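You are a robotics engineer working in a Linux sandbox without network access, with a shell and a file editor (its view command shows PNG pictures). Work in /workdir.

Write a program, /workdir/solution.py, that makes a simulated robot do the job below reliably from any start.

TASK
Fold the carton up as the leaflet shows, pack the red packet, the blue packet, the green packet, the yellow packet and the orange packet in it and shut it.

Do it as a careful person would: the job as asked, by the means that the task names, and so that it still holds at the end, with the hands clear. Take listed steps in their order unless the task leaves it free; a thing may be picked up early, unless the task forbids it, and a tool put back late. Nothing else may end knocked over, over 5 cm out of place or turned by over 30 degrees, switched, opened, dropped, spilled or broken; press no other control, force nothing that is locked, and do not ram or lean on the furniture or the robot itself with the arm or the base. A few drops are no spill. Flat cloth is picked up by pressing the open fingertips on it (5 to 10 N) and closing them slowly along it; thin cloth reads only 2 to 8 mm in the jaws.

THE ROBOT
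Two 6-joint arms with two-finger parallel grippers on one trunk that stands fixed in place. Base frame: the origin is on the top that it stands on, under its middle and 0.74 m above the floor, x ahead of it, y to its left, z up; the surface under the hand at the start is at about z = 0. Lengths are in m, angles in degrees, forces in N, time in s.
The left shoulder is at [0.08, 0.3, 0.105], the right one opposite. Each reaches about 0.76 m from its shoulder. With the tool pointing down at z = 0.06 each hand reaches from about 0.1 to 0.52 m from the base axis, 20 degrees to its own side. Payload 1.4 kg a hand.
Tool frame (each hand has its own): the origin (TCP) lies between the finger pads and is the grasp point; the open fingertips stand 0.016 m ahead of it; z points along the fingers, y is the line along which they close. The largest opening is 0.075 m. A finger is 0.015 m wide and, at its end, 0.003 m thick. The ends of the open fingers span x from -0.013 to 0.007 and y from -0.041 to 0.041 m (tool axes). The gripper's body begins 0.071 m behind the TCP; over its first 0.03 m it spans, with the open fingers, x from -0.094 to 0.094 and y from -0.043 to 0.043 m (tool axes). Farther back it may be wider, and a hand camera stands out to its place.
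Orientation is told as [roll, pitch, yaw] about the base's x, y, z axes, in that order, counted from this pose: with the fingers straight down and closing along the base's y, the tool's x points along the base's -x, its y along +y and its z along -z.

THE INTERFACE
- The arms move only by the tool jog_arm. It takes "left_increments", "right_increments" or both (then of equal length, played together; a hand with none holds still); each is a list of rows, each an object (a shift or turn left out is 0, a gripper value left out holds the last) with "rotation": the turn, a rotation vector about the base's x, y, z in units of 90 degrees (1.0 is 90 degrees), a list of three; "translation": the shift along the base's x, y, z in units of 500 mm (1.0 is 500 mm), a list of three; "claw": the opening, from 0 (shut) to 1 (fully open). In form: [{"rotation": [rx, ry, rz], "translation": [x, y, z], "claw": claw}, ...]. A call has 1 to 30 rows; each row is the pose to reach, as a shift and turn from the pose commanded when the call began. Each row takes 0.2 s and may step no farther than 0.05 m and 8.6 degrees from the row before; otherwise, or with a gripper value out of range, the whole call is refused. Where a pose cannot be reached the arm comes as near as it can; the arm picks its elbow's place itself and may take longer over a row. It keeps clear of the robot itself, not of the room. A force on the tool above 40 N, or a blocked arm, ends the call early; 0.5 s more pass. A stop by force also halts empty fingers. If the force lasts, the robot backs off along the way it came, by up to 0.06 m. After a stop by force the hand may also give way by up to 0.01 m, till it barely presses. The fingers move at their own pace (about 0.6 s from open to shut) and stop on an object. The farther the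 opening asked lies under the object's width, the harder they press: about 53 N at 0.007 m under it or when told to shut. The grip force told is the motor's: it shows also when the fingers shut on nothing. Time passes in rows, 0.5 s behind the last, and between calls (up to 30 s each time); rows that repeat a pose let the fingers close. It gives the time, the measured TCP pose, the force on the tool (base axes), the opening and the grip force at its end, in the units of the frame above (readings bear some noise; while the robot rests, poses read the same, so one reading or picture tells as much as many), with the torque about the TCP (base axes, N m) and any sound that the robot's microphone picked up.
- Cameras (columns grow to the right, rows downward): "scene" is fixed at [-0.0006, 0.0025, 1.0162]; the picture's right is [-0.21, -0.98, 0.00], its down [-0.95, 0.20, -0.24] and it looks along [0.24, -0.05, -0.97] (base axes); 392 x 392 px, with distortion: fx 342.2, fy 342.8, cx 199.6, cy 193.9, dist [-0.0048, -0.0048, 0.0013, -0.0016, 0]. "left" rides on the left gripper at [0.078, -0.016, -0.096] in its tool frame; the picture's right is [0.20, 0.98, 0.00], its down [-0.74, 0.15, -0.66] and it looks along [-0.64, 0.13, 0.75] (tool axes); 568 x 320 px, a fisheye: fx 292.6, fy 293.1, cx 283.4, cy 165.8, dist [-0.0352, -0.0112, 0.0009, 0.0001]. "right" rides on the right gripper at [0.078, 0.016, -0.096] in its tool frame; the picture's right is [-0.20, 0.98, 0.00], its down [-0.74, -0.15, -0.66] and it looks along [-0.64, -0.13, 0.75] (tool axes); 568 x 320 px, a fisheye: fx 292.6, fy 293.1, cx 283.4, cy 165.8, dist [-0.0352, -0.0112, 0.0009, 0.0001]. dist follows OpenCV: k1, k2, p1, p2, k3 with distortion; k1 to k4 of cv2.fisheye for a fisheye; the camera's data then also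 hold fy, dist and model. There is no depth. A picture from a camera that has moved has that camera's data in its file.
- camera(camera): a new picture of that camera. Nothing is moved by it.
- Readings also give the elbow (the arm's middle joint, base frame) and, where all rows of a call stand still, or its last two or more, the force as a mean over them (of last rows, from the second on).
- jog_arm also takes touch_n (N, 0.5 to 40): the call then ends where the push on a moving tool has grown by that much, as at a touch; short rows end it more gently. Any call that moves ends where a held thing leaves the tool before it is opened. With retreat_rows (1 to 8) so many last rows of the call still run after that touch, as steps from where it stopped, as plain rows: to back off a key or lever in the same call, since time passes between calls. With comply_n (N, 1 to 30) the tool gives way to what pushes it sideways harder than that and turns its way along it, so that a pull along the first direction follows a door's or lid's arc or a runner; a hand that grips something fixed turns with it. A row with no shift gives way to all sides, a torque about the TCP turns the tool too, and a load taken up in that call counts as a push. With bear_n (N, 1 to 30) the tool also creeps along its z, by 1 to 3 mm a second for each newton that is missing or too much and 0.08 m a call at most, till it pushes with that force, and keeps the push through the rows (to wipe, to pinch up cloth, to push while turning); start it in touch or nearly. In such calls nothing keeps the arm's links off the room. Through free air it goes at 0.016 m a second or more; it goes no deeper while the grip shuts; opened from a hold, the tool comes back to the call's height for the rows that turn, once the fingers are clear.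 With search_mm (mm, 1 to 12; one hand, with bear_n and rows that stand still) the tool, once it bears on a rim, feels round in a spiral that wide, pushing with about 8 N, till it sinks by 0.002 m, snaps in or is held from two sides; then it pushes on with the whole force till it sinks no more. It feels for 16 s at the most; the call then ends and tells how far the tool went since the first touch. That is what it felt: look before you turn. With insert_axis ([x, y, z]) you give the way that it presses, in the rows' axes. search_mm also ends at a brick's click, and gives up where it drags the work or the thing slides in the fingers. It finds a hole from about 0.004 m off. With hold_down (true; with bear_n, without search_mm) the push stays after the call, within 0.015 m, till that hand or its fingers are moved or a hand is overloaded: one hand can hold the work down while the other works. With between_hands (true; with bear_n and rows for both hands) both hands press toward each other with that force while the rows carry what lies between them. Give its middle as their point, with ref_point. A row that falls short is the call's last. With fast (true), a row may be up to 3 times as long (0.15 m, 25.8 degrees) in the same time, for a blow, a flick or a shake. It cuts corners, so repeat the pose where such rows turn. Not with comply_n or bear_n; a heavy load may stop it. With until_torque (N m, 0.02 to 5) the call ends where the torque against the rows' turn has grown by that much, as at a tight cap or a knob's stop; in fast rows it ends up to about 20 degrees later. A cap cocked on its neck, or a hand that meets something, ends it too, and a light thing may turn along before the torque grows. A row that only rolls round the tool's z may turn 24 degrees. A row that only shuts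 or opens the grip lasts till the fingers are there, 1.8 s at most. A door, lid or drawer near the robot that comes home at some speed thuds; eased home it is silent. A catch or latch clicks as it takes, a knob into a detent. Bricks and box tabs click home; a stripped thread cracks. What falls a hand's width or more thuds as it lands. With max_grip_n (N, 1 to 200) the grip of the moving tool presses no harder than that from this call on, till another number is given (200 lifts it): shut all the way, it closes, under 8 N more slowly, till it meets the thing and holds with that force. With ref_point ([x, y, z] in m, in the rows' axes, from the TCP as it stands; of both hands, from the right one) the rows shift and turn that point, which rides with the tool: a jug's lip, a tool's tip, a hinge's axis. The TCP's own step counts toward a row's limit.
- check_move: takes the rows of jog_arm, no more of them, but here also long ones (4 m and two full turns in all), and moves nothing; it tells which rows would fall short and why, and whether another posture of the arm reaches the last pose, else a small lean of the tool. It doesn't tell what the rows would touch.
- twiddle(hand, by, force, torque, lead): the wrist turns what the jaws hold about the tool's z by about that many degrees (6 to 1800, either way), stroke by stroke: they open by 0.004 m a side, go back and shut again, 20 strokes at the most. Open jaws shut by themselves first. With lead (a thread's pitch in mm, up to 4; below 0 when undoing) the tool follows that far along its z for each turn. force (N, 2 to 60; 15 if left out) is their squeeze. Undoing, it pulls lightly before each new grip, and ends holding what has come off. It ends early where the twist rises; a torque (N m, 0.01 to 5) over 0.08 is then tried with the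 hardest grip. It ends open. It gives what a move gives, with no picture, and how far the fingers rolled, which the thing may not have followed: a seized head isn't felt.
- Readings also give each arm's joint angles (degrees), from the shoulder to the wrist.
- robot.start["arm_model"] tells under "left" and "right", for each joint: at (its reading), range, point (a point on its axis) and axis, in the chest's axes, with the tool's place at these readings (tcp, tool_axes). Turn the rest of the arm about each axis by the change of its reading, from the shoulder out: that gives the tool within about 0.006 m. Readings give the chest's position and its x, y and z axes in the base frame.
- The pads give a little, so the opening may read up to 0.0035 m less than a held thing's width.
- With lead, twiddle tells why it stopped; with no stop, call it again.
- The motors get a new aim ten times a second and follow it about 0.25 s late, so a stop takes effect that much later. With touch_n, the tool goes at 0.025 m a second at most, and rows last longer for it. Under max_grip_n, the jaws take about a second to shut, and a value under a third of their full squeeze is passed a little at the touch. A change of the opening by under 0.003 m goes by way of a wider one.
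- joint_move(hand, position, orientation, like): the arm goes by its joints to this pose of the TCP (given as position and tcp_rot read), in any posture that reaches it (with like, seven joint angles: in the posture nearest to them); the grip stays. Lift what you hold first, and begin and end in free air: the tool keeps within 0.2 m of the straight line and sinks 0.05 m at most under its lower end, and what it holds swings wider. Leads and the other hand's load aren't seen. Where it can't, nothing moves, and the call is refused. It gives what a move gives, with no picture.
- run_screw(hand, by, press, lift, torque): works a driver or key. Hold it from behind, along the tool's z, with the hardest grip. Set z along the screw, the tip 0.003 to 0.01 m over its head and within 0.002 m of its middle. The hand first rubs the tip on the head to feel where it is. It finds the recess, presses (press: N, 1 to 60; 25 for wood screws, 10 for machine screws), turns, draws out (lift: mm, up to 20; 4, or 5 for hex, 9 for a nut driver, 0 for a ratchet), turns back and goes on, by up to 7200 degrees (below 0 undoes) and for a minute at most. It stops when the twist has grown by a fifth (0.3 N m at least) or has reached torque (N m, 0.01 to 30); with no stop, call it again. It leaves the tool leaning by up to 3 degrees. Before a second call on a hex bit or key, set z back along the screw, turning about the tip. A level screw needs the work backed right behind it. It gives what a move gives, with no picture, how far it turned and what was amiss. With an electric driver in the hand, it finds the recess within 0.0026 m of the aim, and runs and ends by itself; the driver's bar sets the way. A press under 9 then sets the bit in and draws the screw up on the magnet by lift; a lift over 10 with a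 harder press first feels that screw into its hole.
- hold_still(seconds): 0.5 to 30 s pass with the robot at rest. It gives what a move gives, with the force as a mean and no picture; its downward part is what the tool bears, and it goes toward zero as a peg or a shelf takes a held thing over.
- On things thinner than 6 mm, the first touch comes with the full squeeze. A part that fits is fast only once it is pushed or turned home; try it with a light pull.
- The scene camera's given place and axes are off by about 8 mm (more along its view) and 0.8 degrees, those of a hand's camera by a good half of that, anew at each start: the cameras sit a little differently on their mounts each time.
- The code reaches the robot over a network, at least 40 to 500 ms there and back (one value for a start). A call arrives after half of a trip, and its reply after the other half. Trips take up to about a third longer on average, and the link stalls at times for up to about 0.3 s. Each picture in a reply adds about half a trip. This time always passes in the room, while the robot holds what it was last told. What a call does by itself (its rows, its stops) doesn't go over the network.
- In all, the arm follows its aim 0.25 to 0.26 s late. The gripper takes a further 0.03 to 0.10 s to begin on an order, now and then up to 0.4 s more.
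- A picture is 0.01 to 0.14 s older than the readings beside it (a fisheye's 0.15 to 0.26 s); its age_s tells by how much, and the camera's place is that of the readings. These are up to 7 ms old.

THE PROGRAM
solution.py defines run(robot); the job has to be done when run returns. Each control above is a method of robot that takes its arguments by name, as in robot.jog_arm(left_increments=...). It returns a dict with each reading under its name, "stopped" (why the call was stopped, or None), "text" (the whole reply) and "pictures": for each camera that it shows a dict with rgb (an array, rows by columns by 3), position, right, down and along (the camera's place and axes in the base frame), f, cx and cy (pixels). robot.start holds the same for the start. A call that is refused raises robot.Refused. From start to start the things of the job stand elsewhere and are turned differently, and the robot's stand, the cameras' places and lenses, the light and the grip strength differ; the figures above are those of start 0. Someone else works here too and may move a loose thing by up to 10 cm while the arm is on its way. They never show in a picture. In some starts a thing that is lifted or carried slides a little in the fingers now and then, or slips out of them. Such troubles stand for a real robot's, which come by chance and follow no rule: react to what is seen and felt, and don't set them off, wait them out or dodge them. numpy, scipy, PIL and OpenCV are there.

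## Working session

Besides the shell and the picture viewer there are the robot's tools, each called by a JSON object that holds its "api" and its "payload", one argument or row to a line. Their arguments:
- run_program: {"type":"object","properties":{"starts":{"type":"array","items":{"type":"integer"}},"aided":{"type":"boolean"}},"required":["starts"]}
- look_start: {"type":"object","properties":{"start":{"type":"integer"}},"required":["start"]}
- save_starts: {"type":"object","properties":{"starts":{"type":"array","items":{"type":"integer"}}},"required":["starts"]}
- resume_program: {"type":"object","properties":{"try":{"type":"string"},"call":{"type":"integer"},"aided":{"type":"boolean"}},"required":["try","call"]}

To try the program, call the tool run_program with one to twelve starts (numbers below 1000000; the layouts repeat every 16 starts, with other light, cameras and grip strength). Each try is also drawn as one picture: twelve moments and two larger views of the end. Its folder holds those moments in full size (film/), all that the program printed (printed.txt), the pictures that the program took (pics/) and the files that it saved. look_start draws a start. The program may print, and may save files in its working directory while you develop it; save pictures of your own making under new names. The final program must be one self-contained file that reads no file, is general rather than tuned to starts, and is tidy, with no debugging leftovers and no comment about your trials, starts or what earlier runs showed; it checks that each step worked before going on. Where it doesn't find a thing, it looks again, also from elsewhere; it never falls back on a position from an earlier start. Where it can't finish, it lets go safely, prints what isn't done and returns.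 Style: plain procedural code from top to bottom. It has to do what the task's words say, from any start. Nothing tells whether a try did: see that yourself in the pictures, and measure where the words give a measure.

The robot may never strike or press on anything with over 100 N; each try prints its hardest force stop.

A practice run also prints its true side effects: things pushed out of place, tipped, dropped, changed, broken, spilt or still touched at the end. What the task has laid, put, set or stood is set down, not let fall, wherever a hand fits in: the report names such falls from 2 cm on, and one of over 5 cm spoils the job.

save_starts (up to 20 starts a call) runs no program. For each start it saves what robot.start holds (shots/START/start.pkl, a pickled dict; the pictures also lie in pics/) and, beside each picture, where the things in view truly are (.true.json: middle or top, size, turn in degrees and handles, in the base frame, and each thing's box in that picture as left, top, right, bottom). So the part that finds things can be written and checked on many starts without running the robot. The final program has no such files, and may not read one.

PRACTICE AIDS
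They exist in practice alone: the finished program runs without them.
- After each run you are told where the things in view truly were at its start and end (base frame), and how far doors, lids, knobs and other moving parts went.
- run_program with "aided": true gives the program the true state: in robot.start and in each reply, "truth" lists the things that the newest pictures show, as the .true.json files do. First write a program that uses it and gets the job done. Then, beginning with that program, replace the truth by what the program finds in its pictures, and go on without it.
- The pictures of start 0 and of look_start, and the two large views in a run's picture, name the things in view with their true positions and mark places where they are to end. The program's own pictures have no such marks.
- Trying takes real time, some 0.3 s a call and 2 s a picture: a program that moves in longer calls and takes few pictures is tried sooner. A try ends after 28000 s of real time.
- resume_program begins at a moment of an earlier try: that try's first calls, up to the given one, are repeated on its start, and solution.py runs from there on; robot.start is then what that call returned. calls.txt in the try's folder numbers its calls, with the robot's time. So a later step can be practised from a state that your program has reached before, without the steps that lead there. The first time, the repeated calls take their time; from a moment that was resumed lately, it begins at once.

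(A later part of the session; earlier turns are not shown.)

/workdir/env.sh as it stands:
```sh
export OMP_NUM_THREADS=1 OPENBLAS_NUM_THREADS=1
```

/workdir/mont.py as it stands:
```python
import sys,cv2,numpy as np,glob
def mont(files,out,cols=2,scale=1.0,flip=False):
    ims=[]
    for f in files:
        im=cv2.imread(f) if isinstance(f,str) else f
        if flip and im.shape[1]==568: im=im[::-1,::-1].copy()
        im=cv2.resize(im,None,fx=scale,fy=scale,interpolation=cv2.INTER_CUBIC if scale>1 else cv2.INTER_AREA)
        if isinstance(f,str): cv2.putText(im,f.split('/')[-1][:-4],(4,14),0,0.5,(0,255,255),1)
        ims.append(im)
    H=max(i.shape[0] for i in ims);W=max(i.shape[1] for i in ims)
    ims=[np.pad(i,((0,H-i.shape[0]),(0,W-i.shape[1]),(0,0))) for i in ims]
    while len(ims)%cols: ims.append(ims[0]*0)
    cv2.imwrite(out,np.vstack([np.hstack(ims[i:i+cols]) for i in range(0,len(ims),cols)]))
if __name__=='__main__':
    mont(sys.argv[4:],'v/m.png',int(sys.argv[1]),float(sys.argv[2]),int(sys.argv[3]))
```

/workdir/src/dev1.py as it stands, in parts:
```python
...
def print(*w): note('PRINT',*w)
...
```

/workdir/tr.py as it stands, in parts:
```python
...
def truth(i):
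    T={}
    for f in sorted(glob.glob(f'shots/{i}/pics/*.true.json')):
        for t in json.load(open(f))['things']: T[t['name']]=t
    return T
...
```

```bash
cd /workdir && awk '$1+0>=160' runs/054_start1/notes.txt | cut -c1-170 | head -30; . ./env.sh; cat tr.py; python3 -c "
from tr import truth
import numpy as np
for i in range(16):
    T=truth(i)
    print(i,' '.join('%s(%d,%d,%d)'%(k[0] if 'packet' in k else k[0].upper()+'B',*np.array(t['centre'][:2])*1000,t['yaw']) for k,t in sorted(T.items()) if ('packet' in k or 'board' in k) and 'centre' in t and 'goal' not in k))
"
```

```text
160 fold_flap L=0 RW=89 | r 210,-15,124 e0,-1,3 f3,2,2 w60
161 fold_flap box=273,24,2,251,0 P=109 | r 216,-13,55 e-7,-5,-10 f-1,3,2 w2
162 rest
163 fold_flap box=274,20,4,253,1 P=62 | r 222,-18,158 e1,0,0 f-2,-2,-2 w52
164 leave_front box=274,20,2,253,0 I=100 T=79 | l -58,45,78 e3,3,3 f1,1,-2 w34
166 LOOK l 0.58 269,19,-107 err -5,-1,-360 I=116(+17) P=103(+41) 5s
167 take_front box=269,24,2,-86,1 I=101 T=80 | l -60,39,20 e0,-1,-2 f1,1,1 w9
168 leave_front box=269,24,2,-86,0 F=89 I=100 | l -60,42,81 e0,3,6 f0,-2,-2 w34
170 LOOK l 0.56 264,23,-86 err -5,-1,0 T=74(-6) I=119(+19) P=102(+41) 1s
171 shut_lid box=267,51,2,-86,0 I=99 L=-1 | l -44,-6,38 e-7,-1,-12 f0,0,2 w0 | r 227,-7,61 e1,-2,-2 f0,-1,0 w0
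172 shut_lid box=241,168,2,-81,0 B=40 L=2 RB=88 red=287,385,19,9,0 blu=237,321,18,10,0 gre=305,277,19,9,0 | r 205,-9,100 e-4,-3,5 f2,-4,-1 w20
173 shut_lid box=244,224,2,-84,0 B=26 red=292,438,19,6,0 blu=239,377,18,7,0 gre=304,330,19,6,0 | r 246,-8,52 e1,-5,1 f5,0,4 w74
174 shut_lid box=244,225,2,-84,0 B=27 | l 149,-4,80 e-2,-4,-3 f-1,1,1 w0 | r 247,-7,52 e1,-5,1 f2,0,1 w74
175 shut_lid red=292,439,19,6,0 | l 153,-1,83 e3,-1,-1 f-1,0,1 w0
176 shut_lid box=244,226,2,-84,0 L=1 red=292,440,19,6,0 blu=239,379,18,7,0 gre=304,331,19,6,0 | l 167,0,83 e6,0,5 f-1,0,2 w0 | r 247,-8,52 e-1,-5,1 f2,-1,2 w74
177 insist | l 167,1,84 e6,1,7 f0,1,2 w0
178 insist | l 166,-1,82 e4,-1,4 f1,0,3 w0
179 insist | l 162,-3,75 e1,-3,-2 f1,0,2 w0
180 shut_lid box=244,238,2,-84,0 B=23 L=-1 red=293,451,19,6,0 blu=240,391,18,6,0 gre=304,343,19,6,0 | l 173,-2,66 e4,-1,2 f0,0,2 w0 | r 253,-10,40 e-2,-6,-4 f4,-4,0 w74
181 shut_lid box=245,245,2,-84,0 B=21 red=294,458,19,6,0 blu=240,398,18,6,0 gre=305,350,19,6,0 | l 180,-5,56 e7,-2,5 f-1,-3,-1 w0 | r 257,-10,37 e-4,-4,-1 f3,-5,0 w74
182 shut_lid B=20 red=294,459,19,6,0 | l 134,1,61 e0,2,1 f1,-1,-2 w0 | r 263,-5,27 e3,0,-9 f1,0,1 w75
183 shut_lid | r 266,-7,20 e7,-2,-9 f2,-3,4 w74
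184 rest
185 shut_lid | r 305,-6,89 e2,1,-1 f0,0,-3 w75
187 LOOK l 0.47 302,-115,-84 err 57,-360,0 B=87(+67) L=93(+94) P=85(+23) RW=84(-5) 12s
188 rest
import json,glob,numpy as np
def truth(i):
    T={}
    for f in sorted(glob.glob(f'shots/{i}/pics/*.true.json')):
        for t in json.load(open(f))['things']: T[t['name']]=t
    return T
if __name__=='__main__':
  names={}
  for i in range(16):
    T=truth(i)
    c=T.get('carton')
    print(i,c and (c['centre'],c['size'],c['yaw']), T.get('carton inside'))
    for n in T:
        if 'packet' in n or 'board' in n: print('    ',n,T[n]['centre'],T[n]['size'],T[n]['yaw'])
        names.setdefault(n,[]).append(i)
  for n in names: print(n,names[n])
0 b(343,248,167) g(297,315,167) LB(314,255,77) o(343,-375,93) r(272,208,167) RB(304,-398,3) y(265,-420,93)
1 b(242,258,22) g(318,229,22) LB(270,269,-68) o(302,-312,168) r(277,331,22) RB(314,-355,78) y(325,-398,168)
2 b(298,282,-55) g(287,201,-55) LB(315,257,-145) o(330,-324,110) r(377,264,-55) RB(299,-357,20) y(268,-389,110)
3 b(368,371,-106) g(298,329,-106) LB(360,342,164) o(277,-368,-33) r(404,298,-106) RB(282,-324,-123) y(288,-279,-33)
4 b(336,247,107) g(371,321,107) LB(327,276,17) o(308,-344,-82) r(266,289,107) RB(345,-319,-172) y(381,-293,-82)
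5 b(321,266,-25) g(352,191,-25) LB(348,254,-115) o(287,-357,124) r(398,291,-25) RB(265,-396,34) y(243,-435,124)
6 b(259,282,-28) g(285,205,-28) LB(285,268,-118) o(343,-358,12) r(337,302,-28) RB(315,-323,-78) y(287,-288,12)
7 b(358,261,-168) g(288,303,-168) LB(329,255,102) o(281,-452,-115) r(311,195,-168) RB(326,-451,155) y(370,-449,-115)
8 b(332,399,-132) g(251,392,-132) LB(312,377,138) o(350,-330,-30) r(332,318,-132) RB(353,-285,-120) y(356,-241,-30)
9 b(187,471,98) g(232,538,98) o(361,-204,130) r(124,522,98) RB(344,-246,40) y(326,-287,130)
10 b(310,382,-140) g(229,386,-140) LB(287,363,130) o(384,-239,91) r(299,302,-140) RB(345,-260,1) y(305,-281,91)
11 b(354,223,123) g(367,304,123) LB(338,248,33) o(286,-329,-164) r(275,243,123) RB(316,-362,106) y(346,-395,-164)
12 b(231,383,-23) g(264,309,-23) LB(258,371,-113) o(299,-270,118) r(307,410,-23) RB(273,-306,28) y(248,-343,118)
13 b(386,267,-113) g(312,233,-113) LB(374,239,157) o(291,-418,74) r(413,190,-113) RB(247,-425,-16) y(203,-433,74)
14 b(299,364,-143) g(218,371,-143) LB(276,346,127) o(323,-258,177) r(285,284,-143) RB(341,-299,87) y(359,-340,177)
15 b(284,275,-27) g(313,198,-27) LB(311,261,-117) o(248,-446,-109) r(362,296,-27) RB(293,-440,161) y(337,-433,-109)
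```

```bash
cd /workdir && cat local.py; sed -n 1,200p sim.py | cut -c1-200 | head -120
```

```text
"""python3 local.py 'code of main' 'dict(robot options)' 'regex of labels to draw' 'views'"""
import sys,re,os,time,sim,io,numpy as np
from mont import mont
def trial(code,opts,pat='^$',views=((200,35),),out=sys.stdout,patch=''):
    G={'__name__':'prog','OUT':out};os.chdir('/workdir')
    for f in 'kin cam see mot look fold front lid pack dev1'.split(): exec(compile(open(f'src/{f}.py').read().replace("open('notes.txt','w')","OUT").replace("finally: pickle.dump(LOG","finally: 0#"),f,'exec'),G)
    R=sim.Robot(**opts);say=G['say'];G['ARM_MEAN'][:]=[0]*16;rng=R.rng;G['R']=R;nz=opts.get('noise',0)/.3
    def say2(label='',*a):
        say(label,*a)
        t=['%s %d'%x for x in R.touched.items() if not re.search(os.environ.get('MUTE','^$'),x[0])];R.touched={}
        if os.environ.get('CARD'):
            f=np.zeros(6);D={}
            for i,(a,b) in enumerate(R.d.contact.geom):
                sim.mujoco.mj_contactForce(R.m,R.d,i,f);k=R.m.geom(a).name+'-'+R.m.geom(b).name
                if not re.search('_|table|board',k): D[k]=D.get(k,0)+f[0]
            t+=['%s %.1f'%x for x in D.items() if x[1]>.2]
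        if t: G['note']('     ',*t)
        if re.search(pat,label): R.shot(label,views)
    def look(hand='left',doubts=(),**k):
        B=R.box();G['known']['mean'][G['PLACE']]=np.r_[B[:2,3]*1000,np.degrees(np.arctan2(B[1,0],B[0,0]))]+rng.normal(0,nz,3)*(.7,.7,.4);A=R.angles()
        for n,k in G['MINE'].items(): G['expect'](n,A[k]+rng.normal(0,nz))
        return True
    G.update(say=say2,snap=lambda *c:0,look=look);exec(patch,G);exec('def main():\n look();'+code,G)
    try: G['run'](R)
    finally:
        if R.film: mont(R.film,'v/m.png',min(len(R.film),4 if len(R.film)>6 else 3))
    return R
if __name__=='__main__':
    t=time.time();R=trial(sys.argv[1],eval(sys.argv[2]),*sys.argv[3:4],*map(eval,sys.argv[4:5]));print('%.0f s in %.0f s'%(R.d.time,time.time()-t))
"""Local stand-in for the robot (development only)."""
import mujoco, numpy as np, cv2, pickle, copy
exec(open('/workdir/src/kin.py').read())
from tr import truth as layout
S=lambda *v:' '.join('%.6g'%x for x in np.ravel(v))
def quat(R): return S(Rotation.from_matrix(R).as_quat()[[3,0,1,2]])
HINGES=['LS','RS','LF','RF','LB','RB','F','T','I','B','L','P','LW','RW']
LONG=dict(zip(HINGES,['left side','right side','left front ear','right front ear','left back ear','right back ear','front wall','wall top','inner wall','back wall','lid','lid flap','left lid wing','ri
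LEN=dict(LS=126,RS=126,LF=41,RF=41,LB=41,RB=41,F=193,T=190,I=186,B=193,L=184,P=175,LW=112,RW=112)
def panels():
    P={'base':(None,(0,0),None,[(-66.5,-96.5),(66.5,-96.5),(66.5,96.5),(-66.5,96.5)])}
    R=lambda a,b,w,v=None:[(a,-w),(a,w),(b,v or w),(b,-(v or w))]
    for n,s in (('L',1),('R',-1)):
        m=lambda pts:[(x,s*y) for x,y in pts]
        P[n+'S']=('base',(0,s*96.5),(s,0,0),m([(-63.2,96.5),(63.2,96.5),(63.2,141.6),(-63.2,141.6)]))
        P[n+'F']=(n+'S',(-63.2,s*120),(0,1,0),m([(-63.2,99.9),(-121.7,99.9),(-121.7,129.6),(-101.3,139.7),(-63.2,139.7)]))
        P[n+'B']=(n+'S',(63.2,s*120),(0,-1,0),m([(63.2,99.9),(116.3,99.9),(116.3,129.6),(96.7,139.7),(63.2,139.7)]))
    P['F']=('base',(-66.5,0),(0,1,0),R(-66.5,-111.5,96.5));P['T']=('F',(-111.5,0),(0,1,0),R(-111.5,-118.3,93.1));P['I']=('T',(-118.3,0),(0,1,0),R(-118.3,-161.4,93.1,90.5))
    P['B']=('base',(66.6,0),(0,-1,0),R(66.6,111.6,96.5));P['L']=('B',(111.6,0),(0,-1,0),R(111.6,234.6,91.9));P['P']=('L',(234.6,0),(0,-1,0),R(234.6,272.6,87.8,75.4))
    for n,s in (('L',1),('R',-1)): P[n+'W']=('L',(173,s*91.9),(s,0,0),[(x,s*y) for x,y in [(117,91.9),(120.4,101),(131.1,113),(146.9,123),(159.6,129.1),(214.7,129.1),(228.9,91.9)]])
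    return P
PAN=panels()
def build(lay,box=None,mu=1.0,mut=.45,dt=.002):
    A=[]
    def mesh(pts):
        A.append('<mesh name="m%d" vertex="%s"/>'%(len(A),S(np.array(pts)/1000)));return 'type="mesh" mesh="m%d"'%(len(A)-1)
    def arm(h):
        s=SIDE[h];ct='contype="%d" conaffinity="%d"'%((2,13) if s>0 else (4,11));n=h[0]
        cnt=[0]
        def g(name,t,c='.25 .25 .28 1',e=''):
            cnt[0]+=1;return '<geom name="%s_%s%d" %s %s rgba="%s" %s/>'%(n,name,cnt[0],t,ct if name!='base' else 'contype="0" conaffinity="0"',c,e)
        cyl=lambda name,a,b,r,t='cylinder',c='.25 .25 .28 1':g(name,'type="%s" fromto="%s" size="%g"'%(t,S(np.r_[a,b]/1000),r/1000),c)
        bx=lambda name,a,b,c='.25 .25 .28 1',e='':g(name,'type="box" pos="%s" size="%s"'%(S((np.array(a)+b)/2000),S(abs(np.array(b)-a)/2000)),c,e)
        fl=[.63,1.9,1.5,.195,.175,.15]
        J=lambda i,ax:'<joint name="%s%d" axis="%s" frictionloss="%g" armature="%g" solreffriction=".004 1" solimpfriction=".995 .999 .001"/>'%(n,i,ax,fl[i],.032 if i<3 else .004)
        I=lambda m,p:'<inertial pos="%s" mass="%g" diaginertia="%s"/>'%(S(p),m,S([m*.001]*3))
        fing=''
        for k in (1,-1):
            sec=[(16,-4,2.7,2.7),(-10,-24.6,7.4,4),(-33,-50,17,8),(-45,-72,22,18)]
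            ring=lambda z,x,t,u:[(8,0,z),(8,k*t,z),(x,0,z),(x,k*u,z)]
            fing+='<body name="%sf%d" gravcomp="1">%s<joint name="%sg%d" type="slide" axis="0 %d 0" range="-.002 .0375" armature="2" damping="100"/>'%(n,k,I(.07,(-.02,k*.01,-.04)),n,k,k)
            for i in range(3): fing+=g('tip' if i==0 else 'fin',mesh(ring(*sec[i])+ring(*sec[i+1])),'.3 .35 .5 1' if s>0 else '.3 .5 .35 1','friction="%g" priority="1"'%mu)
            fing+=bx('root',(-94,0,-56),(8,k*22,-45))+bx('root',(-45,0,-72),(8,k*22,-56))+'</body>'
        return f'''<body pos=".06 {s*.3} 0">{g('base',mesh([(x*37,y*w,z) for x in (-1,1) for y in (-1,1) for w,z in ((100,0),(100,20),(37,68))]))}{cyl('base',(0,0,0),(0,0,68),37)}</body>
        <body pos=".06 {s*.3} .105" gravcomp="1">{J(0,'0 0 1')}{I(.3,(0,0,0))}{cyl('sh',(20,-42,0),(20,42,0),33)}
        <body pos=".02 0 0" gravcomp="1">{J(1,'0 1 0')}{I(1.3,(0,0,.13))}{cyl('up',(0,0,20),(0,0,250),29,'capsule','.8 .8 .85 1')}{cyl('elb',(0,-42,264),(0,42,264),33)}
        <body pos="0 0 .264" gravcomp="1">{J(2,'0 1 0')}{I(.9,(.12,0,.055))}{cyl('fore',(40,0,60),(230,0,60),28,'capsule','.8 .8 .85 1')}{cyl('j4',(245,-35,60),(245,35,60),30)}
        <body pos=".245 0 .06" gravcomp="1">{J(3,'0 1 0')}{I(.46,(.06,0,.05))}{cyl('j5',(74,0,36),(74,0,93),29)}{bx('brk',(20,-20,20),(55,20,90))}
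        <body pos=".074 0 0" gravcomp="1">{J(4,'0 0 1')}{I(.35,(0,0,0))}{cyl('j6',(-29,0,0),(40,0,0),29)}
        <body gravcomp="1">{J(5,'1 0 0')}{I(.4,(.06,0,0))}<body name="{h}" pos="{S(FLANGE@WRIST_TO_TCP)}" quat="{quat(FLANGE)}" gravcomp="1">{I(.2,(-.04,0,-.09))}
        {cyl('mot',(-44,0,-126),(-44,0,-85),29)}{bx('plate',(-94,-43,-85),(8,43,-71))}{bx('cube',(-94,-10,-107),(-73,10,-85))}
        {cyl('stalk',(-20,-s*4,-108),(80,-s*17,-106),4)}{g('cam','type="sphere" size=".013" pos=".087 %g -.107"'%(-s*.018))}{fing}</body></body></body></body></body></body></body>'''
    def panel(name,o):
        par,piv,ax,pts=PAN[name];p=np.r_[piv,1.5]
        x='<joint name="%s" axis="%s" armature="2e-5" damping=".002" range="-100 161"/>'%(name,S(ax)) if par else '<freejoint name="box"/>'
        col={'S':'.85 .65 .35 1','F':'.9 .75 .4 1','B':'.8 .55 .3 1','W':'.9 .6 .45 1','I':'.75 .7 .35 1','P':'.9 .6 .45 1'}.get(name[-1],'.8 .62 .4 1')
        x+='<geom name="%s" %s density="200" contype="8" conaffinity="15" friction="%g" rgba="%s"/>'%(name,mesh([(a-p[0],b-p[1],z) for a,b in pts for z in (-1.5,1.5)]),mut,col)
        x+=''.join(panel(k,p) for k in PAN if PAN[k][0]==name)
        return '<body name="%s" pos="%s">%s</body>'%(name,S((p-o)/1000),x)
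    T=layout(lay);W=''
    for k,t in T.items():
        if 'size' not in t or 'centre' not in t: continue
        a='pos="%s" euler="0 0 %g"'%(S(t['centre'][:2]+[np.mean(t['foot_top_z'])]),t['yaw']);sz='type="box" size="%s"'%S(np.array(t['size'])/2)
        if 'board' in k: W+='<geom name="%s" %s %s rgba=".6 .45 .25 1"/>'%(k,a,sz)
        if 'leaflet' in k: W+='<geom name="leaflet" %s %s rgba="1 1 1 1"/>'%(a,mesh([(x,y,z) for x in (-210,210) for y,z in ((-96,-132),(96,-132),(40,132))]))
        if 'packet' in k: W+='<body name="%s" %s><freejoint/><geom name="%s" %s mass=".03" rgba="%s 1"/></body>'%(k,a,k,sz,dict(r='1 0 0',b='0 0 1',g='0 .7 0',y='1 1 0',o='1 .5 0')[k[0]])
    xml=f'''<mujoco><option timestep="{dt}" integrator="implicitfast" cone="elliptic" impratio="30"/>
    <default><geom solref=".004 1" solimp=".97 .995 .001" friction="{mut}" contype="1" conaffinity="15"/></default>
    <worldbody><geom name="table" type="plane" size="2 2 .1" friction=".45" rgba=".55 .5 .5 1"/><geom name="pole" group="1" type="cylinder" fromto="-.003 0 .08 -.15 0 .72" size=".015" contype="6" cona
    {arm('left')}{arm('right')}{panel('base',np.zeros(3))}{W}</worldbody><asset>{''.join(A)}</asset>
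    <equality><joint joint1="lg1" joint2="lg-1" solref=".004 1"/><joint joint1="rg1" joint2="rg-1" solref=".004 1"/><joint name="lockF" joint1="F" polycoef="1.565 0 0 0 0" active="false"/><joint name=
    <actuator>{''.join(''.join('<position joint="%s%d" kp="%d" kv="%g"/>'%(n,i,80 if i<3 else 10,5 if i<3 else .8) for i in range(6))+'<position joint="%sg1" kp="30000" forcerange="-106 106"/>'%n for 
    m=mujoco.MjModel.from_xml_string(xml);d=mujoco.MjData(m)
    if box is None: c=T['carton'];box=c['centre'][:2]+[c['yaw']+90]
    a=np.radians(box[2])/2;d.joint('box').qpos=[box[0],box[1],.0015,np.cos(a),0,0,np.sin(a)]
    return m,d
def render(m,d,az=200,el=35,at=(.22,0,.04),dist=.7,fov=35,size=(420,320),C=None,dirs=None):
    W,H=size
    if C is None:
        a,e=np.radians([az,el]);u=np.array([np.cos(a)*np.cos(e),np.sin(a)*np.cos(e),np.sin(e)]);r=np.cross(-u,[0,0,1]);r/=np.linalg.norm(r)
        C=frame(np.array([r,np.cross(-u,r),-u]).T,np.array(at)+u*dist)
    if dirs is None:
        f=H/2/np.tan(np.radians(fov/2));X,Y=np.meshgrid((np.arange(W)-W/2)/f,(np.arange(H)-H/2)/f);dirs=np.stack([X,Y,X*0+1],-1)
    H,W=dirs.shape[:2];D=dirs.reshape(-1,3)@C[:3,:3].T;D/=np.linalg.norm(D,axis=1)[:,None]
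    gid=np.zeros(len(D),np.int32);z=np.zeros(len(D));N=np.zeros(len(D)*3)
    mujoco.mj_multiRay(m,d,C[:3,3].copy(),D.ravel(),np.array([1,0,0,0,0,0],np.uint8),1,-1,gid,z,N,len(D),10)
    N=N.reshape(-1,3);sh=.45+.35*abs((N*D).sum(1))+.3*np.clip(N@[-.3,.4,.85],0,1)
    im=(m.geom_rgba[gid,:3]*sh[:,None]);im[gid<0]=1;im=im.reshape(H,W,3);G=gid.reshape(H,W)
    im[1:][G[1:]!=G[:-1]]*=.55;im[:,1:][G[:,1:]!=G[:,:-1]]*=.55
    return np.ascontiguousarray((np.clip(im,0,1)*255).astype(np.uint8)[...,::-1])
def set_arm(m,d,h,q,claw):
    for i in range(6): d.joint(h[0]+str(i)).qpos=q[i]
    for k in (1,-1): d.joint('%sg%d'%(h[0],k)).qpos=claw*.0375
def geoms(m,pre): return [i for i in range(m.ngeom) if m.geom(i).name.startswith(pre)]
def gap(m,d,A,B,far=.08):
    A,B=np.array(A),np.array(B);best=(far,'','')
    L=np.linalg.norm(d.geom_xpos[A][:,None]-d.geom_xpos[B],axis=2)-m.geom_rbound[A][:,None]-np.where(m.geom_rbound[B]>0,m.geom_rbound[B],9)
    for k in np.argsort(L,axis=None):
        if L.flat[k]>best[0]: break
        a,b=A[k//len(B)],B[k%len(B)];x=mujoco.mj_geomDistance(m,d,a,b,far,None)
        if x<best[0] and x!=0: best=(x,m.geom(a).name,m.geom(b).name)
    return best
def hand_geoms(m,h): return geoms(m,tuple(h[0]+'_'+k for k in ('j4','j5','brk','j6','mot','plate','cube','stalk','cam','tip','fin','root')))
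def body_geoms(m,h): return geoms(m,('pole',)+tuple(h[0]+'_'+k for k in ('base','sh','up')))
class Refused(Exception): pass
def law(a,rest,top,dt,par):
    """Rest angles (degrees) after this step."""
    k=par['keep'];return rest+(np.clip(rest,np.minimum(a-14,k*(a-14)),np.maximum(a+14+.8*np.maximum(rest,0),k*(a+14)))-rest)*dt/.7
class Robot:
    Refused=Refused;sound=''
    def __init__(s,lay=0,box=None,offset=None,fold={},seed=0,keep=.66,stiff=3.8,noise=0,**kw):
        s.m,s.d=m,d=build(lay,box,**kw);st=pickle.load(open(f'/workdir/shots/{lay}/start.pkl','rb'));s.rng=np.random.default_rng(seed)
        s.off={h:np.zeros(6) if offset is None else np.radians(offset[h]) for h in HANDS}
        for h in HANDS: s.off[h]=s.off[h]+np.radians(s.rng.normal(0,noise,6)*[.5,.3,.3,1,1,1])
        s.qa={h:[m.joint(h[0]+str(i)).qposadr[0] for i in range(6)] for h in HANDS};s.act={'left':slice(0,6),'right':slice(7,13)}
        s.da={h:[m.joint(h[0]+str(i)).dofadr[0] for i in range(6)] for h in HANDS};s.fr={h:s.rng.uniform(.8,1.2,6) if noise else 1 for h in HANDS}
        s.cmd={h:tool_read(st,h) for h in HANDS};s.claw={h:1. for h in HANDS};s.aim={h:joints_for(h,s.cmd[h]) for h in HANDS};s.grip={h:53. for h in HANDS}
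        for h in HANDS: set_arm(m,d,h,s.aim[h]+s.off[h],1);d.ctrl[s.act[h]]=s.aim[h]+s.off[h];d.ctrl[s.act[h].stop]=.0375
        s.ha=[m.joint(n).qposadr[0] for n in HINGES];s.hj=[m.joint(n).id for n in HINGES]
        m.jnt_stiffness[s.hj]=[LEN[n]*stiff/1000 for n in HINGES]
```

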